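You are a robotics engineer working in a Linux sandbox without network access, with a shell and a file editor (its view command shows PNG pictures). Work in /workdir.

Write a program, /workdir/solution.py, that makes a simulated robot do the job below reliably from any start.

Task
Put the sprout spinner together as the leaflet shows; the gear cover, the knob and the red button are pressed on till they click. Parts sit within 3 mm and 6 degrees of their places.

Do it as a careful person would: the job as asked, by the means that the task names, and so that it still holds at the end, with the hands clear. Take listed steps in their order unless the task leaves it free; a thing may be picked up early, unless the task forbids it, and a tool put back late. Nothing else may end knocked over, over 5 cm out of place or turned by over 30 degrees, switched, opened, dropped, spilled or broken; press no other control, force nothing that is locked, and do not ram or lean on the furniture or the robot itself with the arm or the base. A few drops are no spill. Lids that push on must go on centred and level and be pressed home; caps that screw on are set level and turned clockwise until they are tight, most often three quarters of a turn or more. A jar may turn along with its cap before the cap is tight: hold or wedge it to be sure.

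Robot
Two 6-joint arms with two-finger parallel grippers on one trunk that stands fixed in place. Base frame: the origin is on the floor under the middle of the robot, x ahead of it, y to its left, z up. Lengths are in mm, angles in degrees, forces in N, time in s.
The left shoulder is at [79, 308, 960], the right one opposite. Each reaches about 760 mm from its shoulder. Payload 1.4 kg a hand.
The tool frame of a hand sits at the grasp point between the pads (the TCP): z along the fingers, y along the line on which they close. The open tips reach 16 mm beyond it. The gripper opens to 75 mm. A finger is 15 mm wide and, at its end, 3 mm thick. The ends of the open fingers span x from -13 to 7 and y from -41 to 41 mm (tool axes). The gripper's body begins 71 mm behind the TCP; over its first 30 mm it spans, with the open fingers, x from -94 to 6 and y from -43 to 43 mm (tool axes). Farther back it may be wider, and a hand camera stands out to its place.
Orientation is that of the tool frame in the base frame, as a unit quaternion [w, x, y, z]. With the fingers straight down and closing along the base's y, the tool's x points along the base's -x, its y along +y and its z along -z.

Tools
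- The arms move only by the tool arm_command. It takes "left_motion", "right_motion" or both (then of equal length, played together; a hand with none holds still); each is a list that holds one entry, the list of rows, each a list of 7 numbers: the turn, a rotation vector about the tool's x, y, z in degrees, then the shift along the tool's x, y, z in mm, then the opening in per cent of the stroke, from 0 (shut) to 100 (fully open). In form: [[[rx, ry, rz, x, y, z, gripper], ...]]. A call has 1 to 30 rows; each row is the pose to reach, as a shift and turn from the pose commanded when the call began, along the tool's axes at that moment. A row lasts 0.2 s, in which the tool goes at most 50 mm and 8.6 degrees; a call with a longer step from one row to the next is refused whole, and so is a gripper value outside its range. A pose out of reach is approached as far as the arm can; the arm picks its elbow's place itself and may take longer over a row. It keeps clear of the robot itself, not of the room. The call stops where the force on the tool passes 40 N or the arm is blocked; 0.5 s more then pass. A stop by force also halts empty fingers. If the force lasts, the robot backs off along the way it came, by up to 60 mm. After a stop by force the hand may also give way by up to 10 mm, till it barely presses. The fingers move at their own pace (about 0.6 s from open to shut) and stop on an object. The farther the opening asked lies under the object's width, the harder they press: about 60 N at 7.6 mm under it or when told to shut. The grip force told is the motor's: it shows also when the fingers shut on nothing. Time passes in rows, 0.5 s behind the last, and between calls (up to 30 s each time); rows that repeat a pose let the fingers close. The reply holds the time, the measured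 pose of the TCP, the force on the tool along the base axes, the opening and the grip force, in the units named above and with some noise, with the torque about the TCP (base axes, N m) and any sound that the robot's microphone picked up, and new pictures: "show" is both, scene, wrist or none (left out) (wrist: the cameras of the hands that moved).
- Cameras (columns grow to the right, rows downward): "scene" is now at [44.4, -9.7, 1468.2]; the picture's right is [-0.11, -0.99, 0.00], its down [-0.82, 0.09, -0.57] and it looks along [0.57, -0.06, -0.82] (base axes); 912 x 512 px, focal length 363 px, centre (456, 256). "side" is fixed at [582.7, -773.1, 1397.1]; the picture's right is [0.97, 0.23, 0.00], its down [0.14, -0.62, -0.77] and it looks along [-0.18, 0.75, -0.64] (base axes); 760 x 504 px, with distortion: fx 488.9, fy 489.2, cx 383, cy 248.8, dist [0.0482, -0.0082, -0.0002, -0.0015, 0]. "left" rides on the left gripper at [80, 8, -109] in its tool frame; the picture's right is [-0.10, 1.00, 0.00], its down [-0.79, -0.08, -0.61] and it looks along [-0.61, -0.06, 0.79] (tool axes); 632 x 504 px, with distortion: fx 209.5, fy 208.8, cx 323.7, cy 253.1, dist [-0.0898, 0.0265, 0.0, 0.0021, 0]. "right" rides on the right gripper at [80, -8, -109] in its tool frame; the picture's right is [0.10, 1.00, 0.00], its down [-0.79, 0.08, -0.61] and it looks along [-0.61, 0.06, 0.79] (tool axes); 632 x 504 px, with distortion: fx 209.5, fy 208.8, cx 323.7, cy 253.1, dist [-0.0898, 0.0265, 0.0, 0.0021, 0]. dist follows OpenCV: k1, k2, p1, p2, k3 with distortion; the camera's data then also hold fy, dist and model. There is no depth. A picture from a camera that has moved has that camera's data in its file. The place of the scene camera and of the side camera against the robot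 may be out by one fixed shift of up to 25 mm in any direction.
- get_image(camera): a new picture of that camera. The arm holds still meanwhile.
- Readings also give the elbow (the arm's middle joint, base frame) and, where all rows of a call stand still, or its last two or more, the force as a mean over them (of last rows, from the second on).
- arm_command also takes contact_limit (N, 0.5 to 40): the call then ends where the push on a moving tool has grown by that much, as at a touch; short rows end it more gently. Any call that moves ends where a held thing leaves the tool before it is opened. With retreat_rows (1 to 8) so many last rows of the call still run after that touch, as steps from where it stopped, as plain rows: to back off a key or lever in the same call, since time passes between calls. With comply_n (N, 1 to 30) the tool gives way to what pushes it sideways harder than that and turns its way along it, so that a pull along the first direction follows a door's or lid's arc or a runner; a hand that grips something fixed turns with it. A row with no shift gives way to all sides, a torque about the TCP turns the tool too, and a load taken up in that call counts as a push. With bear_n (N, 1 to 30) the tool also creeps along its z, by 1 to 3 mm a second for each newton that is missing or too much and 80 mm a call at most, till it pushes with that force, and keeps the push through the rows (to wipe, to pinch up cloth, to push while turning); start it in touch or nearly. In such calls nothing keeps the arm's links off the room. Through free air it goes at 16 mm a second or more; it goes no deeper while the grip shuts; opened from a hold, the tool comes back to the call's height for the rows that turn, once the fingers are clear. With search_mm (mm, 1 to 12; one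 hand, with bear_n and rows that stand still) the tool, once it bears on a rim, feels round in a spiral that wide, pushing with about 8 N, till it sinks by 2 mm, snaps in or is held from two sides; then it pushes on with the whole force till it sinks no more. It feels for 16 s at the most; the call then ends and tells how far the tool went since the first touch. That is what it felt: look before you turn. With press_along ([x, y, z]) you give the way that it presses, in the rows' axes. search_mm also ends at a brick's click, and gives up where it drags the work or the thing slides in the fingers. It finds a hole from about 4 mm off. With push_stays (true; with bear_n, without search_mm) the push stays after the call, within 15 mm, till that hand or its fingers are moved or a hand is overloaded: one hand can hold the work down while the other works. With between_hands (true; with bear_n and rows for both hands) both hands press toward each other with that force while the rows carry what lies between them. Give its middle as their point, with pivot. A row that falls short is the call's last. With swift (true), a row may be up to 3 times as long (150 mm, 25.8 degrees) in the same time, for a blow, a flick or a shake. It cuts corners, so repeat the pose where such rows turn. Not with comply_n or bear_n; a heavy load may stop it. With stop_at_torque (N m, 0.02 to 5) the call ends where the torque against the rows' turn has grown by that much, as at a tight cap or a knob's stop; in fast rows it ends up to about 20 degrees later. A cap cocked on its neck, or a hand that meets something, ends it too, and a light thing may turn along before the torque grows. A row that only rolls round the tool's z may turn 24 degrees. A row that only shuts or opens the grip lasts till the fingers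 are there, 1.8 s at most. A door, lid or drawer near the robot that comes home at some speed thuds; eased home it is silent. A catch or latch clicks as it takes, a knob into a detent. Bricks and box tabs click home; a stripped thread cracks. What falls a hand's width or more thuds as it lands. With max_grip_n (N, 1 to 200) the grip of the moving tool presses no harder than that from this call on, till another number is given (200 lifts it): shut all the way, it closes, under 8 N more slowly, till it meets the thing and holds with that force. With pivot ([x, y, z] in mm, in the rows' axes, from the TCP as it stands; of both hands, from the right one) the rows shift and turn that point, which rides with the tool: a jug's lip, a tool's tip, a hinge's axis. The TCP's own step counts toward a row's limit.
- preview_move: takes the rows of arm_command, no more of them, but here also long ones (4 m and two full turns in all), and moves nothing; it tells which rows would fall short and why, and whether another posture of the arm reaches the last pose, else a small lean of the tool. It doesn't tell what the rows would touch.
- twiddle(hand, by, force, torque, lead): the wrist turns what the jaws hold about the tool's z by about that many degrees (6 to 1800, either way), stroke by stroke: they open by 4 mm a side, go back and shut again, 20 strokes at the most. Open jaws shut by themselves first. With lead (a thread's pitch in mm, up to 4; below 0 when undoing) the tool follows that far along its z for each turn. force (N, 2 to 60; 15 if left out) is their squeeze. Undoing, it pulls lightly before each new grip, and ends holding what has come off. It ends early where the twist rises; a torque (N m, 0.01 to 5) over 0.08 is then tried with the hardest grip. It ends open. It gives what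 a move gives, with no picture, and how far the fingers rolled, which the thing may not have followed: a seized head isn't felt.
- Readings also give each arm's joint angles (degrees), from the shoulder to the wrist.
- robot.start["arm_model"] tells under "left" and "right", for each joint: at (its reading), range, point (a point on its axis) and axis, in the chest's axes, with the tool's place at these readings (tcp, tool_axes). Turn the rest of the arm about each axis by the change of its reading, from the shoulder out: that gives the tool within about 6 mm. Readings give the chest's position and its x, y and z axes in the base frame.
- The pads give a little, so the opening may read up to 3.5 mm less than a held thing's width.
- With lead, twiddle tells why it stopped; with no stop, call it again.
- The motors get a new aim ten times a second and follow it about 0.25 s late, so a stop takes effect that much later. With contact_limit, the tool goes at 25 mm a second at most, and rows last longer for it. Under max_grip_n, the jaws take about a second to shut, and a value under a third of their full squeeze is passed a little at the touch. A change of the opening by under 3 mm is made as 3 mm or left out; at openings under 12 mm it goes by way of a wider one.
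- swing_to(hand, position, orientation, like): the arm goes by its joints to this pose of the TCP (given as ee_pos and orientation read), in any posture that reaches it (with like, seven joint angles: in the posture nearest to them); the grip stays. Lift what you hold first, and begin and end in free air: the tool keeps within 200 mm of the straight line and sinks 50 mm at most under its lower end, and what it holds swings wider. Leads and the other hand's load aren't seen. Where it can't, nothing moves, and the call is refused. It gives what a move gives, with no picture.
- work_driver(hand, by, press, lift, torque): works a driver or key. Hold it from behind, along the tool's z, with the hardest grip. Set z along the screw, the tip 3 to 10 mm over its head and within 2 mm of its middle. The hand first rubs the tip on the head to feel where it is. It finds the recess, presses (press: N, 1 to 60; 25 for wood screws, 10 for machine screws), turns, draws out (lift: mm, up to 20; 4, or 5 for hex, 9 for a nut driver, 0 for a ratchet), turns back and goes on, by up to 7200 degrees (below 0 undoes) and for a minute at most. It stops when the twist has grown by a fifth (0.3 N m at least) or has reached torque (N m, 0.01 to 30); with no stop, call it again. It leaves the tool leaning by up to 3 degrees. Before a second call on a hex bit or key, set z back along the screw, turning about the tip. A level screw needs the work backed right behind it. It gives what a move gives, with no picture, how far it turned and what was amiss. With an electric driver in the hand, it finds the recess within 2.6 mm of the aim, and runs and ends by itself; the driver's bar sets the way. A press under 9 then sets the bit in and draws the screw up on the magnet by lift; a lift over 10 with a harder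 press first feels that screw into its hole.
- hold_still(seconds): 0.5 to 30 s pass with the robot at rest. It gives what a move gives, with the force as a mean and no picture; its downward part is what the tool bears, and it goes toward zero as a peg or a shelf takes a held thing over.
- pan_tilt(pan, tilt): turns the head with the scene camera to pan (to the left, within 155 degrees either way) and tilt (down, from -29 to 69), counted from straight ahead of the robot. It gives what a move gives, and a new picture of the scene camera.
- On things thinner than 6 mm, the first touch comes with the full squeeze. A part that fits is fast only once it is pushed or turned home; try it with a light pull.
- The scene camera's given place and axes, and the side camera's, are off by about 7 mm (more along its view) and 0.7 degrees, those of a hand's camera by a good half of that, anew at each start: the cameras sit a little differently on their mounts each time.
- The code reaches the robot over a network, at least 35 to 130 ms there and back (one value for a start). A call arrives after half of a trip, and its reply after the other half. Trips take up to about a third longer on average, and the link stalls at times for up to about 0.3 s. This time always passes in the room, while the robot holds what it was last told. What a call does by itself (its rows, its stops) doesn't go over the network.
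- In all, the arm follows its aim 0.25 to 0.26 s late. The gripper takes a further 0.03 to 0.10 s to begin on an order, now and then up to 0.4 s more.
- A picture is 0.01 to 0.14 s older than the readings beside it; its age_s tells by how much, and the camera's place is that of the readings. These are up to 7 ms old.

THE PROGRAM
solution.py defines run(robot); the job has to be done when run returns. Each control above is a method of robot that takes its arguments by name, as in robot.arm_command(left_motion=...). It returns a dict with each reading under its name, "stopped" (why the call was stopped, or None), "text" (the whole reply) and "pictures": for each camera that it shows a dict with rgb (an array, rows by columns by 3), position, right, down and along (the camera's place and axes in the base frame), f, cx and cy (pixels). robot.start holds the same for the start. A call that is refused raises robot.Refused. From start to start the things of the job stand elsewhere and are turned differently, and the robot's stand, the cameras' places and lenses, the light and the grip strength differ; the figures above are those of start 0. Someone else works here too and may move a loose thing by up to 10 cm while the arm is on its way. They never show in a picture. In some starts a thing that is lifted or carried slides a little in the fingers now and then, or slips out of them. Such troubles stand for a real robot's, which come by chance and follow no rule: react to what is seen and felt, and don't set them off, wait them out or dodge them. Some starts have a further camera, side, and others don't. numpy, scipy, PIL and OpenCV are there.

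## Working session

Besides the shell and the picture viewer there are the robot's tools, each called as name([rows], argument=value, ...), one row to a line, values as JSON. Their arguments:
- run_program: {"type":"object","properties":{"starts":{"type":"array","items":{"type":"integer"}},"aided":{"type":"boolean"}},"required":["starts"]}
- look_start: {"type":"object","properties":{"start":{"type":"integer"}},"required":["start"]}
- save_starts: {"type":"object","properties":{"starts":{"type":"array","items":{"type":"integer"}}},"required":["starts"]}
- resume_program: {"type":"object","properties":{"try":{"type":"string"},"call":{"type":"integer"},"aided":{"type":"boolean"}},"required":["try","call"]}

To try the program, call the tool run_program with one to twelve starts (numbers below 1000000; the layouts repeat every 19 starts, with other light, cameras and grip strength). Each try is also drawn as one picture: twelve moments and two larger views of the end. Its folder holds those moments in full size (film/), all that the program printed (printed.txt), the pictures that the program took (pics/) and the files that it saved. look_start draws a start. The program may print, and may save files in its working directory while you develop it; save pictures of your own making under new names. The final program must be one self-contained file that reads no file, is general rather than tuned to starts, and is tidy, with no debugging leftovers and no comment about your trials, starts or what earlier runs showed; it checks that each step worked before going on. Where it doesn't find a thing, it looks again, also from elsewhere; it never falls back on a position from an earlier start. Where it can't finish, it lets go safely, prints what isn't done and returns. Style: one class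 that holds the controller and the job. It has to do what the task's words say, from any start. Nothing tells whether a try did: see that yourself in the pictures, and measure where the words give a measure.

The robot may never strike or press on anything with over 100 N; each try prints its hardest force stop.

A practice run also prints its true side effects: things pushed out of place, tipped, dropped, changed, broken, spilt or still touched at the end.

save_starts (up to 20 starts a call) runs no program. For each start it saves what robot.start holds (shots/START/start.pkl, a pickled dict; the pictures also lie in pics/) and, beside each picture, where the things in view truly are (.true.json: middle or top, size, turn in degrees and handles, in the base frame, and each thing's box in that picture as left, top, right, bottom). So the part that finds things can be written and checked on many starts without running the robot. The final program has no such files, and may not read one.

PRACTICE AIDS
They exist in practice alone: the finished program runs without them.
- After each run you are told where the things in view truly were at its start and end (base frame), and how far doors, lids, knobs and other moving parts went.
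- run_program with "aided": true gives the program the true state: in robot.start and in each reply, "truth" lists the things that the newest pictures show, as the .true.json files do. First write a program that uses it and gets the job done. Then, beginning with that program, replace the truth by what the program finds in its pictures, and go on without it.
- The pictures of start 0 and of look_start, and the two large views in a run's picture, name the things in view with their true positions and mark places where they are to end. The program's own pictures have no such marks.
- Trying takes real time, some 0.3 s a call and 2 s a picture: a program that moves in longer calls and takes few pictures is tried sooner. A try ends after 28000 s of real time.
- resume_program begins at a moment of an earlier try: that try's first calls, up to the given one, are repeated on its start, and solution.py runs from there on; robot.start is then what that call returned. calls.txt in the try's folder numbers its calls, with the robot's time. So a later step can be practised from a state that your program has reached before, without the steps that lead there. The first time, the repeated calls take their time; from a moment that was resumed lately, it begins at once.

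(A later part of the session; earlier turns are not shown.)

```bash
cd /workdir && cat src/c_vision.py src/d_arm.py
```

```text
# ---------------------------------------------------------------- pictures

DARK = 25.0
COLOUR_METRIC = np.linalg.inv(0.3 ** 2 + 0.12 ** 2 * np.eye(3))
EDGE_NOISE = 0.7


def make_view(picture):
    axes = np.array([picture["right"], picture["down"], picture["along"]], float).T
    return Record(image=cv2.GaussianBlur(picture["rgb"].astype(np.float32), (0, 0), 0.6),
                  focal=np.array([picture["f"], picture.get("fy", picture["f"])]),
                  centre=np.array([picture["cx"], picture["cy"]]),
                  dist=np.array(picture.get("dist", np.zeros(5)), float),
                  told=pose(square_up(axes), picture["position"]))


def project(view, X):
    """Pixels of points in the camera's frame."""
    x, y = np.moveaxis(X[..., :2] / np.maximum(X[..., 2:], 1), -1, 0)
    k1, k2, p1, p2, k3 = view.dist
    r = np.minimum(x * x + y * y, 8)
    g = 1 + r * (k1 + r * (k2 + r * k3))
    bent = [x * g + 2 * p1 * x * y + p2 * (r + 2 * x * x), y * g + p1 * (r + 2 * y * y) + 2 * p2 * x * y]
    return np.stack(bent, -1) * view.focal + view.centre


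def rays(view, pixels):
    pixels = np.asarray(pixels, float)
    X = np.concatenate([(pixels - view.centre) / view.focal, np.ones(pixels.shape[:-1] + (1,))], -1)
    for _ in range(12):
        X[..., :2] += 0.8 * (pixels - project(view, X)) / view.focal
    return unit(X)


def sample(image, pixels):
    pixels = np.asarray(pixels, np.float32)
    return cv2.remap(image, pixels[..., 0], pixels[..., 1], cv2.INTER_LINEAR, borderMode=cv2.BORDER_REPLICATE)


def in_picture(view, X, margin=6):
    u, (rows, columns) = project(view, X), view.image.shape[:2]
    return (X[..., 2] > 15) & (u > margin).all(-1) & (u < (columns - margin, rows - margin)).all(-1)


def expected_edges(view, shape, T, others, up, limit=420):
    """The edges of a shape at T that the camera sees, and the step in colour that each should show.

    others holds (shape, pose) of what may stand before or behind it; all is in the camera's frame.
    """
    eye = inv(T)[:3, 3]
    P, tangent, N, bend = contours(shape, eye)
    chosen = np.nonzero(in_picture(view, apply(T, P)))[0]
    chosen = chosen[::1 + len(chosen) // (3 * limit)]
    start = P[chosen] + N[chosen] * 1.6 * shape.cell
    chosen = chosen[np.isinf(first_hit(shape, start, np.broadcast_to(eye, start.shape)))]
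    whole = len(chosen)
    for other, at in others:
        X = apply(inv(at) @ T, P[chosen] + N[chosen] * 0.8 + unit(eye - P[chosen]) * 2.0)
        chosen = chosen[np.isinf(first_hit(other, X, np.broadcast_to(inv(at)[:3, 3], X.shape)))]
    shown = len(chosen) / max(whole, 1)
    chosen = chosen[np.linspace(0, len(chosen) - 1, min(len(chosen), limit)).astype(int)]
    P, tangent, N, bend = P[chosen], tangent[chosen], N[chosen], bend[chosen, None]
    sight = unit(P - eye)
    right = np.cross(sight, tangent)
    clear = norm(right) > 0.35
    right = unit(right)
    across = np.cross(N, tangent)
    start = P + (N * 0.7 + right * np.sign((right * N).sum(1))[:, None]) * 1.6 * shape.cell
    depth, behind = np.full(len(P), 1.0), np.tile(TABLE, (len(P), 1)).astype(float)
    for other, at in [(shape, T), *others]:
        to = inv(at) @ T
        hit = first_hit(other, apply(to, start), apply(to, start + 300 * sight))
        behind[hit < depth] = other.colour * (0.75 if other is shape else 0.9)
        depth = np.minimum(depth, hit)
    colours = [behind.copy(), behind.copy()]
    for side in (-1, 1):
        normal = N * np.cos(bend) + side * across * np.sin(bend)
        spread = side * across * np.cos(bend) - N * np.sin(bend)
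        lit = shape.colour * (0.55 + 0.45 * np.clip(normal @ (T[:3, :3].T @ up), -0.3, 1))[:, None]
        facing, on_right = (normal * sight).sum(1) < -0.03, (spread * right).sum(1) > 0
        colours[1][facing & on_right] = lit[facing & on_right]
        colours[0][facing & ~on_right] = lit[facing & ~on_right]
    step = np.log(colours[1] + DARK) - np.log(colours[0] + DARK)
    filters = step @ COLOUR_METRIC
    contrast = (filters * step).sum(1)
    good = clear & (contrast > 0.12)
    return Record(P=P[good], tangent=tangent[good], filters=(filters / (contrast[:, None] + 1e-9))[good],
                  trust=np.minimum(np.sqrt(contrast[good]) / 1.5, 1), shown=shown)


def edge_slopes(view, edges, T):
    """Pixels and normals of the edges, and how far a nudge of T moves each along its normal."""
    X = apply(T, edges.P)
    u = project(view, X)
    t = unit(project(view, X + 0.2 * edges.tangent @ T[:3, :3].T) - u)
    n = np.c_[-t[:, 1], t[:, 0]]
    G = np.stack([((project(view, X + 0.01 * e) - u) * n).sum(1) / 0.01 for e in np.eye(3)], 1)
    return u, n, np.c_[G, np.cross(X - T[:3, 3], G)]


def edge_response(view, edges, u, n, reach):
    """For each edge and each half pixel across it: the step found there, as a share of the expected one."""
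    offsets = np.arange(-reach - 1, reach + 1.01, 0.5)
    line = u[:, None] + offsets[:, None] * n[:, None]
    along = np.c_[n[:, 1], -n[:, 0]][:, None]
    colour = sum(sample(view.image, line + a * along) for a in (-0.7, 0.7)) / 2 + DARK
    if reach > 3:
        level = (np.log(colour) * edges.filters[:, None]).sum(2)
    else:
        level = (colour * (edges.filters / colour.mean(1))[:, None]).sum(2)
    return 1.6 * (level[:, 4:] - level[:, :-4])


def fit_edges(view, edges, T, prior, covariance, search=True):
    """The pose near the prior at which the edges lie on the picture's, with what the picture tells of it."""
    stiffness = np.linalg.inv(covariance)
    if search:
        spread, dice = np.linalg.cholesky(covariance), np.random.RandomState(0)
        for scale in (1.0, 0.55, 0.3, 0.15):
            u, n, J = edge_slopes(view, edges, T)
            pixels = scale * np.median(norm(J @ spread))
            if pixels < 0.45:
                break
            few, reach = slice(None, None, 1 + len(u) // 220), int(np.clip(3.5 * pixels, 4, 24))
            found = np.clip(edge_response(view, edges, u, n, reach)[few], 0, 0.7) * edges.trust[few, None]
            found = cv2.GaussianBlur(found.astype(np.float32), (0, 1), 0.3 + 0.5 * pixels)
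            tries = np.vstack([np.zeros(6), dice.randn(900, 6) @ spread.T * scale * 1.2])
            at = np.clip(np.rint((tries @ J[few].T + reach) * 2), 0, 4 * reach).astype(int)
            off = tries + gap(T, prior)
            score = found[np.arange(len(found)), at].mean(1) - 0.0015 * ((off @ stiffness) * off).sum(1)
            T = nudge(T, tries[score.argmax()])
    for width in (1.5, 1.0, 0.7, 0.7):
        u, n, J = edge_slopes(view, edges, T)
        found, offsets = edge_response(view, edges, u, n, 3), np.arange(-2.5, 2.6, 0.5)
        a, b, c = found[:, :-2], found[:, 1:-1], found[:, 2:]
        merit = np.where((b > a) & (b >= c) & (b > 0.08), np.minimum(b, 1) * np.exp(-(offsets / width) ** 2 / 4), 0)
        best = (np.arange(len(u)), merit.argmax(1))
        miss = (offsets + 0.25 * (a - c) / np.minimum(a - 2 * b + c, -1e-6))[best]
        strength = np.where(merit[best] > 0, np.clip(b[best] / 0.4 - 0.2, 0, 1), 0)
        step = np.zeros(6)
        for _ in range(3):
            left = miss - J @ step
            weight = edges.trust * strength / (1 + (left / (0.6 * width)) ** 2) ** 2
            told = J.T @ (J * weight[:, None]) / EDGE_NOISE ** 2
            pull = J.T @ (weight * miss) / EDGE_NOISE ** 2
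            step = np.linalg.solve(told + stiffness, pull - stiffness @ gap(T, prior))
        T = nudge(T, step)
    agree = edges.trust * strength * np.exp(-(miss - J @ step) ** 2 / 1.0)
    return Record(T=T, told=told, pull=pull - told @ step, quality=agree.sum() / edges.trust.sum())


def edge_support(view, edges, T, blur):
    """How much of the expected steps the picture shows within about blur pixels of the edges."""
    u, n, _ = edge_slopes(view, edges, T)
    found = np.clip(edge_response(view, edges, u, n, 4), 0, 0.7)
    near = np.exp(-0.5 * (np.arange(-4, 4.1, 0.5) / blur) ** 2)
    return (found @ near / near.sum() * edges.trust).sum(), edges.trust.sum()


def white_level(image):
    """The colour that walls and the table have in this camera."""
    pixels = image[::6, ::6].reshape(-1, 3) + 4
    bright, warm = pixels.mean(1), pixels[:, 0] / pixels[:, 2]
    chosen = (bright > np.percentile(bright, 55)) & (pixels.max(1) < 258)
    return np.median(pixels[chosen & (warm <= np.percentile(warm[chosen], 60))], 0)


def tint_masks(image, white):
    """The pixels of each colour. Grey plastic is bluer than a shadow, by a measure that the light on the wood gives."""
    level = np.log(image / white.astype(np.float32) + 0.06)
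    a, b, bright = level[..., 0] - level[..., 1], level[..., 1] - level[..., 2], (image / white).mean(2)
    wood, plain = (a > 0.09) & (b > a) & (b > 0.2) & (b < 0.62), (abs(a + 0.02) < 0.13) & (abs(b) < 0.18)
    lit = wood & (bright > 0.4)
    warmth = np.clip(np.median((a + b)[lit]), 0.47, 0.6) if lit.sum() > 2000 else 0.55
    dark = plain & (bright > 0.07) & (bright < 0.55)
    grey = dark & (cv2.dilate(tidy(dark & (a + b < 1.4 * warmth - 0.75), 2), np.ones((7, 7), np.uint8)) > 0)
    return {"green": (a < -0.04) & (b > 0.3), "yellow": (a > 0.05) & (a < 0.7) & (b > 0.62), "red": a > 0.8, "wood": wood,
            "grey": grey, "white": plain & ~grey & (bright > 0.42), "shade": plain & ~grey & (bright <= 0.42)}


def tidy(mask, size):
    """A mask without its specks."""
    return cv2.morphologyEx(mask.astype(np.uint8), cv2.MORPH_OPEN, np.ones((size, size), np.uint8))


def fit_board(view, T, covariance):
    """A rough pose of the board: all wood lies within its outline, and little of the white table."""
    _, labels, stats, _ = cv2.connectedComponentsWithStats(tidy(view.tints["wood"], 3))
    wood, spread = (labels > 0) & (stats[:, 4] > 0.3 * stats[1:, 4].max(initial=0))[labels], np.linalg.cholesky(covariance)
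    blurred = cv2.GaussianBlur(wood.astype(np.float32), (0, 0), 7)
    chance = (0.03 + 4 * blurred * (1 - blurred)).ravel().astype(float)
    row, column = np.divmod(np.random.RandomState(0).choice(wood.size, 2500, p=chance / chance.sum()), wood.shape[1])
    sights, worth = rays(view, np.c_[column, row]), (wood - 0.6 * view.tints["white"] - 0.2 * view.tints["shade"])[row, column]

    def misfit(x, blur):
        at, out = nudge(T, spread @ x), np.inf
        eye, ray = inv(at)[:3, 3], sights @ at[:3, :3]
        for level in (0, -BOARD[2]):
            far = (eye[2] - level) / np.maximum(-ray[:, 2:], 0.02)
            slope = np.hypot(1, ray[:, :2] / np.maximum(-ray[:, 2:], 0.02))
            out = np.minimum(out, ((abs(eye + far * ray)[:, :2] - BOARD[:2]) / (far * slope)).max(1) * view.focal[0])
        return x @ x - abs(worth) @ np.log(0.2 + expit(-np.sign(worth) * out / blur))

    x = np.zeros(6)
    for blur in (24, 12, 6, 3, 1.5):
        x = minimize(misfit, x, args=(blur,), options={"maxiter": 25, "eps": 1e-4}).x
    return nudge(T, spread @ x)


def patch_scores(view, mask, board, on_board, radius, height, length=0):
    """Places on the table, and how well a round or oblong patch of the mask shows at each."""
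    x, y = np.meshgrid(np.arange(-260.0, 300, 2), np.arange(-640.0, 640, 2))
    places = np.stack([x, y, 0 * x], -1)
    pixels = project(view, apply(board, places + height * UP))
    top, motley = (sample(m.astype(np.float32), pixels) for m in (mask, tidy(~np.any(list(view.tints.values()), 0), 2)))
    if on_board:
        top *= (abs(x) < BOARD[0] - 6) & (abs(y) < BOARD[1] - 6)
    u, v = 2 * np.mgrid[-50:51, -50:51]
    scores = []
    for t in np.arange(0, 180, 22.5 if length else 180) * DEG:
        r = np.hypot(np.maximum(abs(u * np.cos(t) + v * np.sin(t)) - length / 2, 0), v * np.cos(t) - u * np.sin(t))
        disc, around = r < radius, (r > radius + 7) & (r < radius + 22)
        scores.append(cv2.filter2D(top, -1, (disc / disc.sum() - 0.8 * around / around.sum()).astype(np.float32)))
    score = np.max(scores, 0) - cv2.GaussianBlur(motley, (0, 0), 10)
    return places, np.where((x > -BOARD[0] - 25) & (x < BOARD[0] + 20) & (abs(y) < 570), score, -1)


def outline_planes(view, mask, centre, radius):
    """Normals of planes through the camera that touch the patch of the mask nearest to centre, or None."""
    size = view.focal[0] * radius / norm(centre)
    joined = cv2.morphologyEx(mask.astype(np.uint8), cv2.MORPH_CLOSE, np.ones((3, 3), np.uint8))
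    _, labels, stats, middles = cv2.connectedComponentsWithStats(cv2.morphologyEx(joined, cv2.MORPH_OPEN, np.ones((2, 2), np.uint8)))
    off = norm(middles - project(view, centre)) / (size + 25)
    merit = np.where(off < 1.5, np.minimum(stats[:, 4] / size ** 2, 1) * np.exp(-off ** 2), 0)[1:]
    if not len(merit) or merit.max() < 0.08:
        return None
    corners = cv2.convexHull(np.argwhere(labels == 1 + merit.argmax())[:, ::-1].astype(np.float32))[:, 0]
    sights = rays(view, corners - 0.5 + 0.3 * unit(corners - corners.mean(0)))
    axis = unit(sights.mean(0))
    t = np.arange(24) * np.pi / 12
    out = np.c_[np.cos(t), np.sin(t), 0 * t] @ turn_onto(UP, axis).T
    return unit(out - np.outer(((sights / (sights @ axis)[:, None]) @ out.T).max(0), axis))


def fit_outlines(part, normals, offsets):
    """Poses at which the part touches these planes (normal . x = offset), each with its misfit in mm."""
    corners = part.hull[::1 + len(part.hull) // 160]

    def misfit(R):
        reach = offsets - np.concatenate([(normals @ some @ corners.T).max(2) for some in np.array_split(R, 1 + len(R) // 200)])
        weight = np.ones_like(reach)
        for _ in range(3):
            A = normals.T * weight[:, None]
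            p = np.linalg.solve(A @ normals + 1e-6 * np.eye(3), A @ reach[..., None])[..., 0]
            weight = 1 / (1 + (reach - p @ normals.T) ** 2)
        return -np.log(weight).mean(1), p

    n = np.arange(150)
    height, about = 1 - 2 * n / 149, n * 2.39996
    ups = np.c_[np.sqrt(1 - height ** 2) * np.cos(about), np.sqrt(1 - height ** 2) * np.sin(about), height]
    spins = range(0, 360, 15) if part.symmetry == 360 else [0]
    R = np.array([turn_onto(UP, up) for up in ups])[:, None] @ np.array([rz(spin) for spin in spins])
    R, dice, found = R.reshape(-1, 3, 3), np.random.RandomState(0), []
    cost = misfit(R)[0]
    for k in range(6):
        best = R[cost.argmin() if k else cost[:len(spins)].argmin()]
        like = (R * best).sum((1, 2)) > 2.5 if part.symmetry == 360 else R[:, :, 2] @ best[:, 2] > 0.75
        cost[like] = np.inf
        for scale in (7, 4, 2, 1):
            tries = Rotation.from_rotvec(np.vstack([np.zeros(3), dice.randn(40, 3)]) * scale * DEG).as_matrix() @ best
            value, p = misfit(tries)
            best, entry = tries[value.argmin()], (np.sqrt(value.min()), pose(tries[value.argmin()], p[value.argmin()]))
        found.append(entry)
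    return sorted(found, key=lambda entry: entry[0])


# ---------------------------------------------------------------- arms (joint angles in radians)

AXES = (2, 1, 1, 1, 0, 2)


def turns(axis, angles):
    """Poses turned about the x, y or z axis by each of the angles."""
    T = np.tile(np.eye(4), np.shape(angles) + (1, 1))
    i, j = (axis + 1) % 3, (axis + 2) % 3
    T[..., i, i] = T[..., j, j] = np.cos(angles)
    T[..., j, i], T[..., i, j] = np.sin(angles), -np.sin(angles)
    return T


def make_arm(model, chest):
    """Link lengths and joint limits, with the angles counted from the arm stretched upward."""
    at, limits, points, axes = (np.delete(np.array(model[k], float), 2, 0) for k in ("at", "range", "point", "axis"))
    points += chest
    tool = pose(square_up(np.array(model["tool_axes"]).T), np.add(model["tcp"], chest))
    wrist = points[4] + axes[4] * ((points[5] - points[4]) @ axes[4])
    lengths = norm(np.diff([*points[1:4], wrist], axis=0))
    links = [shift(*points[0, :2], points[1, 2]), shift(norm((points[1] - points[0])[:2])),
             *[shift(z=length) for length in lengths], np.eye(4), shift(*-apply(inv(tool), wrist))]
    arm = Record(links=links, lengths=lengths)
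    q = solve_arm(arm, tool)
    sense = np.sign((joint_axes(arm, q)[0] * axes).sum(1))
    arm.low, arm.high = np.sort(q[:, None] + sense[:, None] * (limits - at[:, None]) * DEG).T + [[3 * DEG], [-3 * DEG]]
    arm.low[2] = 27 * DEG
    return arm


def arm_frames(arm, q):
    frames = [np.eye(4)]
    for k, axis in enumerate(AXES):
        frames.append(frames[-1] @ arm.links[k] @ turns(axis, q[..., k]))
    return frames[1:] + [frames[-1] @ arm.links[6]]


def joint_axes(arm, q):
    """The joints' axes, and the nudge of the tool for a turn of each joint."""
    frames = arm_frames(arm, q)
    axes = np.array([T[:3, axis] for T, axis in zip(frames, AXES)])
    levers = frames[-1][:3, 3] - np.array(frames[:6])[:, :3, 3]
    return axes, np.c_[np.cross(axes, levers), axes].T


def solve_arm(arm, T):
    """Joint angles for tool poses; out of reach, the elbow comes out straight."""
    upper, fore, link = arm.lengths
    x, y, z = np.moveaxis((T @ inv(arm.links[6]))[..., :3, 3] - arm.links[0][:3, 3], -1, 0)
    swing = np.arctan2(y, x)
    R = turns(2, -swing) @ T
    pitch = np.arctan2(R[..., 0, 2], R[..., 2, 2]) % (2 * np.pi)
    out, up = np.hypot(x, y) - arm.links[1][0, 3] - link * np.sin(pitch), z - link * np.cos(pitch)
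    elbow = np.arccos(np.clip((out ** 2 + up ** 2 - upper ** 2 - fore ** 2) / (2 * upper * fore), -1, 1))
    shoulder = np.arctan2(out, up) - np.arctan2(fore * np.sin(elbow), upper + fore * np.cos(elbow))
    return np.stack([swing, shoulder, elbow, pitch - shoulder - elbow, -np.arcsin(np.clip(R[..., 1, 2], -1, 1)),
                     np.arctan2(R[..., 1, 0], R[..., 1, 1])], -1)


def slack(arm, q):
    """Degrees left to the nearest joint limit."""
    return np.minimum(q - arm.low, arm.high - q).min(-1) / DEG


def tool_poses(arm, q):
    return arm_frames(arm, np.asarray(q))[-1]


def aimed(p, yaw, pitch):
    """The tool at p with the fingers pitched from straight down toward the heading yaw."""
    return pose(rz(yaw) @ rot([0, (180 - pitch) * DEG, 0]), p)


def raised(T, height):
    T = np.array(T)
    T[..., 2, 3] += height
    return T


def paced(arm, path, pace):
    """A path of joint angles in rows of at most pace mm, eased at both ends."""
    T = tool_poses(arm, path)
    turned = np.arccos(np.clip(((T[1:, :3, :3] * T[:-1, :3, :3]).sum((1, 2)) - 1) / 2, -1, 1)) / DEG
    effort = np.r_[0, np.cumsum(np.maximum(norm(np.diff(T[:, :3, 3], axis=0)) / pace, turned / min(7, pace / 2)) + 1e-9)]
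    rows = int(effort[-1]) + 3
    speed = np.minimum(np.minimum(np.arange(rows), np.arange(rows)[::-1]) / 3 + 1 / 3, 1)
    return np.stack([np.interp(np.cumsum(speed) / speed.sum() * effort[-1], effort, joint) for joint in np.transpose(path)], 1)
```

```bash
cd /workdir && cat src/e_belief.py src/f_motion.py
```

```text
# ---------------------------------------------------------------- the job

SIDES = {"left": 1, "right": -1}
STIFFNESS = np.array([80.0, 80, 80, 10, 10, 10]) * 1000
PLAY = 0.1 * DEG
VIEWS = ("last view", "older view", "oldest view")


class Mishap(Exception):
    """A step did not work out; the job goes on with a fresh look."""


class Assembler:
    """Keeps track of arms, cameras and parts in one Kalman filter, and builds the spinner with it."""

    def __init__(self, robot):
        self.robot, self.reply, self.parts = robot, robot.start, make_parts()
        self.board = make_shape([box(-BOARD[0], BOARD[0], -BOARD[1], BOARD[1], -BOARD[2], 0)], WOOD, 2.0)
        self.ring, self.ring_field = make_shape([RING], WOOD, 0.5), make_field([RING], 1.5)
        self.fingers = {sign: finger_shape(sign) for sign in (-1, 1)}
        self.palm = make_shape([box(-95, 10, -45, 45, -200, -60)], BLACK, 2.5)
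        self.nodes, self.known, self.placed, self.white, self.views, self.arms = {}, set(), [], {}, [], {}
        self.P = np.zeros((6 * 23, 6 * 23))
        for side in SIDES:
            arm = self.arms[side] = make_arm(robot.start["arm_model"][side], robot.start["chest position"])
            arm.q = arm.aim = solve_arm(arm, self.told_pose(side))
            arm.lag, arm.held, arm.opening, arm.unsure = np.zeros(6), None, 75.0, False
            arm.width = robot.start[side + "_gripper_width"]
            self.add(side + " base", None, np.eye(4), np.zeros((6, 6)))
            lever = carry(-arm.links[0][:3, 3])
            self.loosen(side + " base", lever @ np.diag([9, 4, 3, 0.3 * DEG, 0.7 * DEG, 0.3 * DEG]) ** 2 @ lever.T)
            self.add(side + " offsets", None, np.zeros(6), np.diag([0.8, 0.8, 0.8, 3, 3, 3]) ** 2 * DEG ** 2)
            self.add(side + " play", None, np.zeros(6), PLAY ** 2 * np.eye(6))
            mount = inv(self.told_pose(side)) @ make_view(robot.start["pictures"][side]).told
            self.add(side + " camera", side, mount, twice(mount) @ doubt(2.5, 7, 0.45, 0.45) @ twice(mount).T)
        self.add("scene camera", None, make_view(robot.start["pictures"]["scene"]).told, doubt(16, 16, 0.8, 0.8))

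    # ------------------------------------------------------------ the filter: a tree of frames with their errors

    def add(self, name, parent, value, covariance):
        """Starts a frame (or six joint angles) anew, with an error of its own."""
        slot = self.nodes[name].slot if name in self.nodes else slice(6 * len(self.nodes), 6 * len(self.nodes) + 6)
        self.nodes[name] = Record(slot=slot, parent=parent, value=value)
        self.P[slot] = self.P[:, slot] = 0
        self.P[slot, slot] = covariance

    def loosen(self, name, covariance):
        slot = self.nodes[name].slot
        self.P[slot, slot] += covariance

    def locate(self, name):
        """A frame's pose in the room, and how it depends on all errors."""
        if name is None:
            return np.eye(4), np.zeros((6, len(self.P)))
        if name in self.arms:
            q = self.arms[name].q + self.joint_errors(name)
            parent, local, own = name + " base", tool_poses(self.arms[name], q), joint_axes(self.arms[name], q)[1]
            slots = [self.nodes[name + " offsets"].slot, self.nodes[name + " play"].slot]
        else:
            node = self.nodes[name]
            parent, local, own, slots = node.parent, node.value, np.eye(6), [node.slot]
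        above, J = self.locate(parent)
        J = carry(above[:3, :3] @ local[:3, 3]) @ J
        for slot in slots:
            J[:, slot] += twice(above) @ own
        return above @ local, J

    def relative(self, name, frame):
        (A, Ja), (B, Jb) = self.locate(name), self.locate(frame)
        return inv(B) @ A, twice(B).T @ (Ja - carry(A[:3, 3] - B[:3, 3]) @ Jb)

    def at(self, name, frame=None):
        return self.relative(name, frame)[0]

    def attach(self, name, parent, like=None):
        """Makes a frame ride on another one from now on, where it (or the frame like) is."""
        T, J = self.relative(like or name, parent)
        if name not in self.nodes:
            self.add(name, parent, T, 0)
        change = np.eye(len(self.P))
        change[self.nodes[name].slot] = J
        self.P = change @ self.P @ change.T
        self.nodes[name] = Record(slot=self.nodes[name].slot, parent=parent, value=T)

    def absorb(self, name, frame, T, told, pull=0.0):
        """Takes in that one frame lies at T in another, given the information matrix and what still pulls at T."""
        start, step = dict(self.nodes), np.zeros(len(self.P))
        for _ in range(3):
            now, J = self.relative(name, frame)
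            gain = self.P @ J.T @ np.linalg.inv(np.eye(6) + told @ J @ self.P @ J.T)
            step = gain @ (told @ (gap(T, now) + J @ step) + pull)
            for key, node in start.items():
                value = node.value + step[node.slot] if node.value.ndim == 1 else nudge(node.value, step[node.slot])
                self.nodes[key] = Record(slot=node.slot, parent=node.parent, value=value)
        P = self.P - gain @ told @ J @ self.P
        self.P = (P + P.T) / 2

    def assume(self, name, frame, T, covariance):
        self.absorb(name, frame, T, np.linalg.inv(covariance))

    def joint_errors(self, side):
        return self.nodes[side + " offsets"].value + self.nodes[side + " play"].value

    def joints(self, side, T):
        """The readings at which the tool truly is at T."""
        return solve_arm(self.arms[side], inv(self.nodes[side + " base"].value) @ T) - self.joint_errors(side)

    def tools(self, side, q):
        return self.nodes[side + " base"].value @ tool_poses(self.arms[side], q + self.joint_errors(side))

    # ------------------------------------------------------------ moving

    def told_pose(self, side):
        w, x, y, z = self.reply[side + "_orientation"]
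        return pose(Rotation.from_quat([x, y, z, w]).as_matrix(), self.reply[side + "_ee_pos"])

    def read(self, reply):
        self.reply = reply
        for side, arm in self.arms.items():
            q, play = solve_arm(arm, self.told_pose(side)), self.nodes[side + " play"]
            kept = np.exp(-np.maximum(abs(q - arm.q) / DEG - 0.1, 0) / 20)
            self.P[play.slot] *= kept[:, None]
            self.P[:, play.slot] *= kept
            self.loosen(side + " play", np.diag(1 - kept ** 2) * PLAY ** 2)
            self.loosen(side + " offsets", np.diag(1 - kept ** 2) * (PLAY / 3) ** 2)
            play.value = play.value * kept
            arm.q, arm.width, arm.force = q, reply[side + "_gripper_width"], np.array(reply[side + "_wrist_force"])

    def play(self, side, aims, **options):
        """Sends rows of aims for the joints; a stop is a mishap."""
        arm, self.sounds = self.arms[side], ""
        for first in range(0, len(aims), 30):
            some = aims[first:first + 30]
            rows = [[*rotvec(T) / DEG, *T[:3, 3], arm.opening / 0.75]
                    for T in inv(tool_poses(arm, arm.aim)) @ tool_poses(arm, some)]
            last = options if first + 30 >= len(aims) else {}
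            self.read(self.robot.arm_command(**{side + "_motion": [np.round(rows, 4).tolist()]}, **last))
            arm.aim, self.sounds = some[-1], self.sounds + self.reply["text"]
            if self.reply["stopped"] or "out of reach" in self.reply["text"]:
                arm.aim = arm.q
                raise Mishap(f"the {side} arm was stopped: {self.reply['stopped'] or 'out of reach'}")

    def line(self, side, start, goal):
        """Joint readings along the straight way between two tool poses."""
        way = gap(goal, start)
        return self.joints(side, np.array([nudge(start, way * share) for share in np.linspace(0, 1, 12)]))

    def within_limits(self, side, q):
        arm = self.arms[side]
        return np.clip(q, arm.low - 1.5 * DEG, arm.high + 1.5 * DEG)

    def glide(self, side, way, pace, **options):
        """Shifts the aim straight along a short way, so that joints that need not move stay as they are."""
        arm, start = self.arms[side], self.tools(side, self.arms[side].aim - self.arms[side].lag)
        path = self.within_limits(side, self.line(side, start, nudge(start, np.r_[way, 0, 0, 0])) + arm.lag)
        rows = paced(arm, path, pace)
        self.play(side, np.vstack([rows, rows[-1]]), **options)

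    def grip(self, side, opening, **options):
        arm = self.arms[side]
        arm.opening = opening
        self.play(side, np.array([arm.aim] * 4), **options)

    def route(self, side, goal):
        """Legs of joint readings that lead up, over whatever stands in the way, and down to the goal."""
        arm, best = self.arms[side], None
        start = self.tools(side, arm.aim - arm.lag)
        for height in min(start[2, 3], goal[2, 3]) + np.arange(0, 300, 15):
            up, down = (self.within_limits(side, self.line(side, T, raised(T, max(height - T[2, 3], 0)))) for T in (start, goal))
            over = np.linspace(up[-1], down[-1], 30)
            room = self.room(side, self.tools(side, over), max(arm.width, arm.opening)).min()
            if best is None or room > best[0] + 1:
                best = room, [leg for leg in (up, over, down[::-1]) if abs(leg[-1] - leg[0]).max() > 1e-4]
            if room > 13:
                break
        if best[0] < 3:
            raise Mishap(f"no free way for the {side} hand")
        return best[1]

    def travel(self, side, goal, **options):
        arm = self.arms[side]
        if arm.unsure:
            self.regain(side)
        rows = [arm.aim[None]]
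        for leg in self.route(side, goal):
            upright = norm(np.diff(tool_poses(arm, leg[[0, -1]])[:, :2, 3], axis=0)) < 3
            rows.append(paced(arm, self.within_limits(side, leg + arm.lag), 15 if upright else 25 if arm.held else 35))
        self.play(side, np.vstack([*rows, rows[-1][-1], rows[-1][-1]]), **options)
        if abs(arm.aim - arm.q).max() > 2.5 * DEG:
            arm.aim = arm.q + np.clip(arm.aim - arm.q, -1.5 * DEG, 1.5 * DEG)

    def park(self, side, **options):
        goal = aimed((400, 370 * SIDES[side], 1120), 10 * SIDES[side], 62)
        if options or norm(gap(goal, self.at(side))[:3]) > 40:
            self.travel(side, goal, **options)

    def miss(self, side, goal, point):
        """How far a point that rides with the tool is beside its goal, with a share for the tool's turn."""
        now = self.at(side)
        return max(norm((apply(goal, point) - apply(now, point))[:2]), norm(gap(goal, now)[3:]) / DEG / 2.5)

    def settle(self, side, goal, point, tolerance):
        """Brings the tool exactly to the goal: the sticky joints always come from the same side, and their lag is learnt."""
        arm, target = self.arms[side], self.joints(side, goal)
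        away = self.joints(side, raised(goal, 8)) - target
        away += np.array([0.6, 0, np.copysign(0.6, away[2]), 0, 1.0, 1.5]) * DEG
        shares = np.array([0.5, 1, 1, 0.7, 0.4, 0.2, 0.08, 0, 0])[:, None]
        for attempt in range(6):
            aim = target + arm.lag
            aims = aim + shares * away
            aims[0] = (arm.aim + aims[1]) / 2
            self.play(side, self.within_limits(side, aims))
            arm.lag = np.clip(arm.lag + (target - arm.q) * (0.6 if attempt else 0.9), -4 * DEG, 4 * DEG)
            if self.miss(side, goal, point) < tolerance * (1 + attempt / 5):
                break
        arm.lag = arm.aim - arm.q

    def push(self, side, force):
        """Presses straight down on what the hand already touches, and eases off again."""
        arm, rest = self.arms[side], self.arms[side].aim
        extra = joint_axes(arm, arm.q)[1].T @ np.r_[-force * UP, 0, 0, 0] / STIFFNESS
        self.play(side, rest + np.r_[np.linspace(0.1, 1, 10), 1, 1][:, None] * extra)
        heard, pressed = self.sounds, arm.force
        self.play(side, rest + np.r_[np.linspace(0.8, 0, 5), 0][:, None] * extra)
        return heard + self.sounds, pressed

    def feel(self, side, width):
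        """Lets the robot feel round for a hole under the held part, and eases off after it."""
        arm, down = self.arms[side], -UP @ self.at(side)[:3, :3]
        rows = [[0, 0, 0, 0, 0, 0, arm.opening / 0.75]] * 5
        self.read(self.robot.arm_command(**{side + "_motion": [rows]}, bear_n=9, search_mm=width, press_along=down.tolist()))
        self.sounds, arm.unsure = self.reply["text"], True
        arm.aim = self.joints(side, raised(self.at(side), -max(self.reply[side + "_mean force"][2], 0)))

    def regain(self, side):
        """Gives the arm a known aim again, in free air."""
        arm, T = self.arms[side], self.told_pose(side)
        x, y, z, w = Rotation.from_matrix(T[:3, :3]).as_quat()
        aim = arm.q
        self.read(self.robot.swing_to(hand=side, position=T[:3, 3].tolist(), orientation=[w, x, y, z],
                                      like=self.reply[side + "_joint angles"]))
        arm.aim, arm.unsure, arm.lag = aim, False, np.zeros(6)
```

```bash
cd /workdir && cat src/g_seeing.py src/h_planning.py
```

```text
    # ------------------------------------------------------------ seeing

    def shoot(self, camera):
        """A view from the last reply's picture, or a new one; its camera's pose stays in the filter for a while."""
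        if camera not in (self.reply.get("pictures") or {}):
            self.reply = {**self.reply, "pictures": self.robot.get_image(camera=camera)["pictures"]}
        view = make_view(self.reply["pictures"].pop(camera))
        view.tints = tint_masks(view.image, self.white.setdefault(camera, white_level(view.image)))
        view.frame = self.views.pop(0).frame if len(self.views) == len(VIEWS) else VIEWS[len(self.views)]
        view.side, view.hand = camera, []
        self.attach(view.frame, None, like=camera + " camera")
        if camera in self.arms:
            tool, width = self.at(camera, camera + " camera"), self.arms[camera].width
            view.hand = [(self.fingers[s], tool @ shift(y=s * width / 2)) for s in (-1, 1)] + [(self.palm, tool)]
        self.views.append(view)
        return view

    def around(self, view, name):
        """What else may stand before or behind a thing in a view."""
        others = [(self.parts[other].shape, self.at(other, view.frame)) for other in sorted(self.known - {name})]
        board = self.at("board", view.frame)
        return view.hand + others + [(self.ring, board)] + [(self.board, board)] * (name != "board")

    def match(self, view, name, extra=0.0, guess=None):
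        """Fits a thing's edges to a view from where it is believed or guessed to be; None where too little of it shows."""
        shape = self.board if name == "board" else self.parts[name].shape
        prior, J = self.relative(name, view.frame)
        others, up = self.around(view, name), self.at(view.frame)[2, :3]
        distance, radius = norm(apply(prior, (shape.low + shape.high) / 2)), norm(shape.high - shape.low) / 3
        pixel, sight = distance / view.focal[0], twice(turn_onto(UP, prior[:3, 3]))
        tilt = 0.1 + 0.3 * pixel / radius / DEG
        floor = sight @ doubt(0.08 + 0.15 * pixel, 0.2 + 0.3 * pixel * distance / radius, tilt, tilt) @ sight.T
        spread = J @ self.P @ J.T + floor
        T, near = (prior, spread + extra) if guess is None else (guess, extra)
        middle = T
        for search in (True, False):
            edges = expected_edges(view, shape, T, others, up)
            if edges.trust.sum() < 12 or edges.shown < 0.2:
                return None
            fit = fit_edges(view, edges, T, middle, near, search)
            T = fit.T
        soften = np.linalg.inv(np.eye(6) + fit.told @ floor)
        fit.told, fit.pull = soften @ fit.told, soften @ fit.pull
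        fit.surprise = gap(T, prior) @ np.linalg.solve(spread, gap(T, prior))
        fit.cover = self.coverage(view, name, T, others)
        fit.good = fit.quality > 0.11 and fit.cover > 0.6
        return fit

    def coverage(self, view, name, T, others):
        """The share of a part's unhidden bulk at T that shows the part's colour."""
        if name == "board" or self.parts[name].tint == "white":
            return 1.0
        X = apply(T, self.parts[name].inner)
        X = X[in_picture(view, X)]
        for shape, at in others:
            Y = apply(inv(at), X - 3 * unit(X))
            X = X[np.isinf(first_hit(shape, Y, np.broadcast_to(inv(at)[:3, 3], Y.shape)))]
        tint = self.parts[name].tint
        mask = (view.tints[tint] | view.tints["shade"] & (tint == "grey")).astype(np.float32)
        return sample(mask, project(view, X)[None]).mean() if len(X) > 8 else 1.0

    def track(self, view, name, slip=None):
        """Updates the belief from a view. slip is how far the thing may have moved unnoticed, in the room's axes."""
        fit = self.match(view, name)
        if slip is not None:
            camera = twice(self.at(view.frame))
            wide = self.match(view, name, camera.T @ slip @ camera)
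            if wide and wide.good and wide.surprise > 16 and (not fit or wide.quality > 1.12 * fit.quality or fit.surprise > 16):
                parent = twice(self.at(self.nodes[name].parent))
                self.loosen(name, parent.T @ slip @ parent)
                fit, wide.surprise = wide, 0
        if fit and fit.good and fit.surprise < 30:
            self.absorb(name, view.frame, fit.T, fit.told, fit.pull)
            return fit
        return None

    def look(self, side, but=()):
        """A hand's picture, in which the board and the nearest large parts tell where that hand truly is."""
        view = self.shoot(side)
        large = [name for name in self.known if name not in but and name != self.arms[side].held
                 and self.parts[name].radius > 45 and self.nodes[name].parent == "board"]
        for name in ["board"] + sorted(large, key=lambda name: norm(self.at(name, view.frame)[:3, 3]))[:2]:
            self.track(view, name)
        return view

    def calibrate_mount(self, side):
        """Finds where the camera sits on its hand from the outline of the fingers."""
        view = self.shoot(side)
        prior, J = self.relative(side, side + " camera")
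        fit = fit_edges(view, finger_edges(self.arms[side].width), prior, prior, J @ self.P @ J.T)
        soften = np.linalg.inv(np.eye(6) + fit.told @ doubt(0.15, 0.4, 0.15, 0.1))
        if fit.quality > 0.4:
            self.absorb(side, side + " camera", fit.T, soften @ fit.told, soften @ fit.pull)
        return fit

    def find_board(self, view):
        prior, J = self.relative("board", view.frame)
        spread = J @ self.P @ J.T + doubt(2, 2, 0.2, 0.2)
        near = np.linalg.inv(np.linalg.inv(spread) + np.linalg.inv(doubt(6, 10, 1.2, 0.8)))
        fit = self.match(view, "board", near, fit_board(view, prior, spread))
        if fit and fit.quality > 0.25:
            self.absorb("board", view.frame, fit.T, fit.told, fit.pull)
            return True
        return False

    def free_mask(self, view, name):
        """The pixels of a part's colour; those that the fingers or another known thing may account for count less."""
        part = self.parts[name]
        mask, free = view.tints[part.tint], np.ones(view.image.shape[:2], np.float32)
        bodies = [(0.6 * (self.parts[other].tint != part.tint), apply(self.at(other, view.frame), self.parts[other].hull))
                  for other in self.known - {name}]
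        bodies += [(0.6 * (part.tint != "grey"), apply(T, shape.corners)) for shape, T in view.hand[:2]]
        for share, X in sorted(bodies, key=lambda body: -body[0]):
            if (X[:, 2] > 15).all():
                outline = cv2.convexHull(project(view, X).astype(np.int32))
                cv2.polylines(cv2.fillConvexPoly(free, outline, share), [outline], True, share, 3)
        return mask * free

    def spot(self, view, name, tried=()):
        """The likeliest place of a part on the table, in the board's frame, leaving out the places tried."""
        part = self.parts[name]
        places, score = patch_scores(view, self.free_mask(view, name), self.at("board", view.frame),
                                     part.tint == "white", *part.spot)
        for place in tried:
            score[norm(places[..., :2] - place[:2]) < part.spot[0] + 20] = -1
        return places.reshape(-1, 3)[score.argmax()] if score.max() > 0.12 else None

    def viewpoint(self, side, point, size, swing, slant, least=0):
        """A free tool pose from which the camera sees a thing well, about swing degrees off the arm's own heading."""
        radial, options = heading(point - self.arms[side].links[0][:3, 3]), []
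        mount, near = self.nodes[side + " camera"].value[:3, 3], max(least, 45 + 1.5 * size)
        for turn, steep, below, far in product(range(-45, 46, 15), (-16, -8, 0, 8), range(10, 43, 8), (0, 15, 30, 50, 80, 120)):
            if below + (size + 5) / (near + far) / DEG < 54:
                sight = aimed(point, radial + swing + turn, slant + steep) @ shift(z=-near - far)
                T = sight @ pose(rot([0, (37.6 - below) * DEG, 0])) @ shift(*-mount)
                options.append(((turn / 20) ** 2 + (steep / 8) ** 2 + ((below - 18) / 20) ** 2 + far / 12, T))
        costs, poses = map(np.array, zip(*options))
        poses = poses[np.argsort(costs)]
        poses = poses[slack(self.arms[side], self.joints(side, poses)) > 3]
        if not len(poses):
            raise Mishap("a place is out of sight")
        for T in poses[self.room(side, poses, 75) > 12]:
            line = point + np.outer(np.arange(size + 10, 150, 3), unit(apply(T, mount) - point))
            if self.distances(line, near=point).min() > min(size, 8):
                return T
        return poses[self.room(side, poses, 75).argmax()]

    def turn_right(self, views, name):
        """Tells from teeth, squares, ears or holes how a part is turned about its own axis."""
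        for shape, spins in self.parts[name].keys:
            sums = np.zeros((len(spins), 2))
            for view in views:
                T, others, up = self.at(name, view.frame), self.around(view, name), self.at(view.frame)[2, :3]
                blur = 1.6 if self.parts[name].tint == "white" else 0.7
                for k, spin in enumerate(spins):
                    edges = expected_edges(view, shape, T @ pose(rz(spin)), others, up, limit=160)
                    if len(edges.P):
                        sums[k] += edge_support(view, edges, T @ pose(rz(spin)), blur)
            scores = sums[:, 0] / (sums[:, 1] + 0.3 * sums[:, 1].mean() + 1)
            self.spin_scores = scores
            node = self.nodes[name]
            node.value = node.value @ pose(rz(spins[scores.argmax()]))
            if len(spins) != len(self.parts[name].keys[-1][1]) or len(self.parts[name].keys) == 1:
                self.refit(views, name, node.value, doubt(1, 1, 2, 2))

    def turn_square(self, views, name):
        shape, spins = self.parts[name].keys[-1]
        sums = np.zeros((len(spins), 2))
        for view in views:
            T, others, up = self.at(name, view.frame), self.around(view, name), self.at(view.frame)[2, :3]
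            for k, spin in enumerate(spins):
                edges = expected_edges(view, shape, T @ pose(rz(spin)), others, up, limit=160)
                if len(edges.P):
                    sums[k] += edge_support(view, edges, T @ pose(rz(spin)), 0.9)
        self.spin_scores = scores = sums[:, 0] / (sums[:, 1] + 0.3 * sums[:, 1].mean() + 1)
        node = self.nodes[name]
        node.value = node.value @ pose(rz(spins[scores.argmax()]))

    def refit(self, views, name, T, covariance):
        """Fits a part to some views from a guess in the board's frame; gives the mean quality."""
        self.P, self.nodes = self.belief[0].copy(), dict(self.belief[1])
        self.add(name, "board", T, covariance)
        fits = [self.track(view, name) for view in views]
        return sum(fit.quality * min(fit.cover / 0.85, 1) for fit in fits if fit) / len(views)

    def rest(self, name):
        """A part that stands about upright on the board or the table does so exactly."""
        T = self.at(name, "board")
        level = 0.0 if T[2, 3] > -BOARD[2] / 2 else -BOARD[2]
        if angle(T[:3, 2], UP) < 5 and abs(T[2, 3] - level) < 4:
            flat = pose(turn_onto(T[:3, 2], UP) @ T[:3, :3], (*T[:2, 3], level))
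            self.assume(name, "board", flat, doubt(1e3, 0.3, 0.2, 1e3))

    def guesses(self, views, name, place):
        """Poses that a part near this place may have: as last seen, upright, or as the outline of its colour suggests."""
        part, normals, offsets = self.parts[name], [], []
        found = [self.at(name, "board")] if name in self.known else []
        if part.tint == "white":
            return found + [shift(*place)]
        for view in views:
            camera = self.at(view.frame, "board")
            planes = outline_planes(view, self.free_mask(view, name) > 0, apply(inv(camera), place + part.spot[1] * UP), part.radius)
            if planes is None:
                return found
            normals.append(planes @ camera[:3, :3].T)
            offsets.append(normals[-1] @ camera[:3, 3])
        fits = fit_outlines(part, np.vstack(normals), np.concatenate(offsets))
        return found + [T for misfit, T in fits if misfit < 1.25 * fits[0][0] + 0.15 or T[2, 2] > 0.98]

    def identify(self, views, name, place):
        """Settles a part's pose from views of a place; False where it isn't there."""
        self.belief, part, trials = (self.P.copy(), dict(self.nodes)), self.parts[name], []
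        for T in self.guesses(views, name, place):
            if part.tint == "white":
                self.add(name, "board", T, doubt(5, 1, 0.5, 1))
                self.turn_right(views, name)
                T = self.nodes[name].value
            quality = self.refit(views, name, T, doubt(2.5, 2.5, 5, 5) if part.tint != "white" else doubt(4, 1, 0.5, 3))
            T, afloat = self.nodes[name].value, self.distances(apply(self.at(name), part.cloud), (name,)).min()
            trials.append((quality * (1.25 if T[2, 2] > 0.98 else 1) / (1 + (afloat / 8) ** 2), quality, T))
        self.trials = trials
        merit, quality, T = max(trials, key=lambda trial: trial[0], default=(0, 0, None))
        if merit < 0.1:
            self.P, self.nodes = self.belief
            return False
        self.add(name, "board", T, 0)
        if part.tint != "white":
            self.turn_right(views, name)
        self.refit(views, name, self.nodes[name].value, doubt(1.5, 1.5, 3, 2))
        self.rest(name)
        self.known.add(name)
        return True

    # ------------------------------------------------------------ planning

    def distances(self, X, without=(), near=None):
        """How far points in the room are from the table, the leaflet behind it and all known things."""
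        Y = apply(inv(self.at("board")), X)
        beyond = np.maximum(abs(Y[..., :2]) - BOARD[:2], 0)
        room = np.where(beyond.any(-1), np.hypot(norm(beyond), np.maximum(Y[..., 2], 0)), Y[..., 2])
        room = np.minimum.reduce([room, Y[..., 2] + BOARD[2], 240 + np.maximum(Y[..., 2], 0) / 4 - Y[..., 0], 590 - abs(Y[..., 1])])
        bodies = [(self.parts[name].field, self.at(name)) for name in self.known if name not in without]
        for field, T in bodies + [(self.ring_field, self.at("board"))]:
            middle = apply(T, (field.low + field.high) / 2)
            if near is None or norm((middle - near)[:2]) > 20:
                close = (abs(X - middle) < abs(T[:3, :3]) @ (field.high - field.low) / 2).all(-1)
                room[close] = np.minimum(room[close], value_at(field, apply(inv(T), X[close])))
        return room

    def room(self, side, poses, opening, without=()):
        """The least clearance of the hand, and of what it holds, at each tool pose."""
        cloud, held = hand_cloud(opening), self.arms[side].held
        if held:
            load = apply(self.at(held, side), self.parts[held].cloud)
            cloud = np.vstack([cloud, np.c_[load, np.zeros(len(load))]])
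        least = [np.zeros(0)]
        for first in range(0, len(poses), 100):
            T = poses[first:first + 100]
            X = cloud[:, :3] @ T[:, :3, :3].transpose(0, 2, 1) + T[:, None, :3, 3]
            least.append((self.distances(X, (held, *without)) - cloud[:, 3]).min(1))
        return np.concatenate(least)

    def holds(self, name):
        """The grips on a part in which the hand stays clear of the part itself."""
        part = self.parts[name]
        if not hasattr(part, "sifted"):
            part.sifted, keep = True, np.ones(len(part.holds), bool)
            for k, hold in enumerate(part.holds):
                if k == 0 or hold["opening"] != part.holds[k - 1]["opening"]:
                    cloud = hand_cloud(hold["opening"])
                keep[k] = (value_at(part.field, apply(hold["tool"], cloud[:, :3])) - cloud[:, 3]).min() > 0.9
            part.holds = part.holds[keep]
        return part.holds

    def reach_cost(self, side, poses):
        """The cost of tool poses by the arm's ease and the tool's slant; inf where it can't go straight down to them."""
        left = np.minimum(*(slack(self.arms[side], self.joints(side, raised(poses, h))) for h in (0, 40)))
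        slant = np.arccos(np.clip(-poses[..., 2, 2], -1, 1)) / DEG
        return np.where(left > 1, (np.maximum(14 - left, 0) / 7) ** 2 + ((slant - 15) / 20) ** 2, np.inf)

    def room_cost(self, side, poses, opening, name):
        """The cost of tool poses by how narrow they are; inf where the hand would touch something on its way down."""
        low, high = (self.room(side, raised(poses, h), opening, (name,)) for h in (0, 14))
        return np.where((low > 0.4) & (high > 3), (np.maximum(2 - low, 0) / 1.5) ** 2 + (np.maximum(9 - high, 0) / 4) ** 2, np.inf)

    def plan(self, name, goals, sides=SIDES):
        """The cheapest way to take a part as it lies and set it at one of the goals, (pose in the room, cost)."""
        holds, T, best = self.holds(name), self.at(name), None
        poses, costs = map(np.array, zip(*goals))
        for side in sides:
            take = holds["cost"] + self.reach_cost(side, T @ holds["tool"])
            for opening in set(holds["opening"]):
                some = np.isfinite(take) & (holds["opening"] == opening)
                take[some] += self.room_cost(side, T @ holds["tool"][some], opening, name)
            fit = np.nonzero(np.isfinite(take))[0]
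            ends = poses @ holds["tool"][fit, None]
            total = take[fit, None] + costs + self.reach_cost(side, ends)
            order = np.argsort(total, axis=None)[:min(np.isfinite(total).sum(), 1500)]
            for first in range(0, len(order), 60):
                rows, columns = np.unravel_index(order[first:first + 60], total.shape)
                if best and total[rows[0], columns[0]] > best.cost:
                    break
                for width in set(holds["width"][fit[rows]]):
                    i, j = (index[holds["width"][fit[rows]] == width] for index in (rows, columns))
                    cost = total[i, j] + self.room_cost(side, ends[i, j], width + 8, name)
                    k = cost.argmin()
                    if cost[k] < (best.cost if best else np.inf):
                        best = Record(cost=cost[k], side=side, hold=holds[fit[i[k]]], goal=poses[j[k]])
        return best

    def seats(self, name):
        """The poses in the room at which a part sits right, each with a cost for differing from the leaflet."""
        place = SEATS[name]
        T = self.at(place.on) @ place.T
        if name == "plate":
            spins = [(spin, 4.0 * (spin % 90 > 0)) for spin in range(0, 360, 15)]
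        elif name == "lid":
            spins = [(spin, 3 * (1 - np.cos((heading(T[:, 0]) + spin + 20) * DEG))) for spin in (0, 180)]
        elif name == "small gear":
            T[:2, 3] = self.at("plate")[:2, 3]
            spins = [(heading(self.at("plate", "lid")[:, 0]) + spin, 0.0) for spin in range(0, 360, 90)]
        elif name == "large gear":
            meshing = LARGE_PITCH * (np.arange(22) - heading(self.at("small gear", "lid")[:, 0]) / SMALL_PITCH)
            spins = [(spin, (wrap(spin, 90) / 4) ** 2) for spin in meshing]
        elif name == "crank":
            square = heading(self.at("large gear", "lid")[:, 0])
            spins = [(spin, abs(wrap(square + spin - 180)) / 4) for spin in range(0, 360, 90)]
        else:
            spins = [(spin, 0.0) for spin in range(0, 360, 360 if self.parts[name].symmetry else 15)]
        return [(T @ pose(rz(spin)), cost) for spin, cost in spins]

    def free_spots(self, name, border, margin, without=()):
        """Places on the board, in the room's frame, with a margin around a part however it is turned."""
        x, y = np.meshgrid(np.arange(border - BOARD[0], BOARD[0] - border, 12), np.arange(border - BOARD[1], BOARD[1] - border, 12))
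        spots, part = apply(self.at("board"), np.c_[x.ravel(), y.ravel(), 0 * x.ravel()]), self.parts[name]
        radius = 68 if name == "bowl" else norm(part.cloud[:, :2] - part.centre[:2]).max()
        room = norm(spots - apply(self.at("board"), RING.at)) - 14
        for other in self.known - {name, *without}:
            cloud = apply(self.at(other), self.parts[other].cloud[::3])
            room = np.minimum(room, norm(spots[:, None, :2] - cloud[:, :2]).min(1))
        return spots[room > radius + margin]

    def arm_distances(self, spots):
        return np.array([norm(spots[..., :2] - arm.links[0][:2, 3]) for arm in self.arms.values()])

    def plan_detour(self, name, goals, avoid=None):
        """A place and turn on the board for a part, from which one of the goals can be reached."""
        part, holds, T = self.parts[name], self.holds(name), self.at(name)
        spots = self.free_spots(name, 40 if part.radius < 60 else 66, 18)
        if avoid is not None:
            spots = spots[norm((spots - avoid)[:, :2]) > 125 + part.radius]
        reach, here = self.arm_distances(spots), norm((spots - T[:3, 3])[:, :2])
        chosen = {ease.argmin() for r in (*reach, reach.max(0)) for far in (340, 420) for ease in (abs(r - far) + 0.3 * here,)}
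        mids = np.array([pose(rz(spin), spots[k]) @ shift(*-part.centre[:2]) for k in chosen for spin in range(0, 360, 15)])
        onward = np.full(len(mids), np.inf if goals else 0.0)
        for side in SIDES if goals else ():
            poses, costs = map(np.array, zip(*goals[:1 if not part.symmetry else None]))
            ends = poses @ holds["tool"][:, None]
            total = holds["cost"][:, None] + costs + self.reach_cost(side, ends)
            i, j = np.unravel_index(np.argsort(total, axis=None)[:min(np.isfinite(total).sum(), 240)], total.shape)
            cost = total[i, j] + self.room_cost(side, ends[i, j], holds["width"].max() + 8, name)
            if len(cost):
                onward = np.minimum(onward, (cost + self.reach_cost(side, mids[:, None] @ holds["tool"][i])).min(1))
        far = norm(mids[:, :2, 3] - T[:2, 3]) / 300
        options = [(mid, cost) for mid, cost in zip(mids, onward + far) if np.isfinite(cost)]
        return self.plan(name, options) if options else None
```

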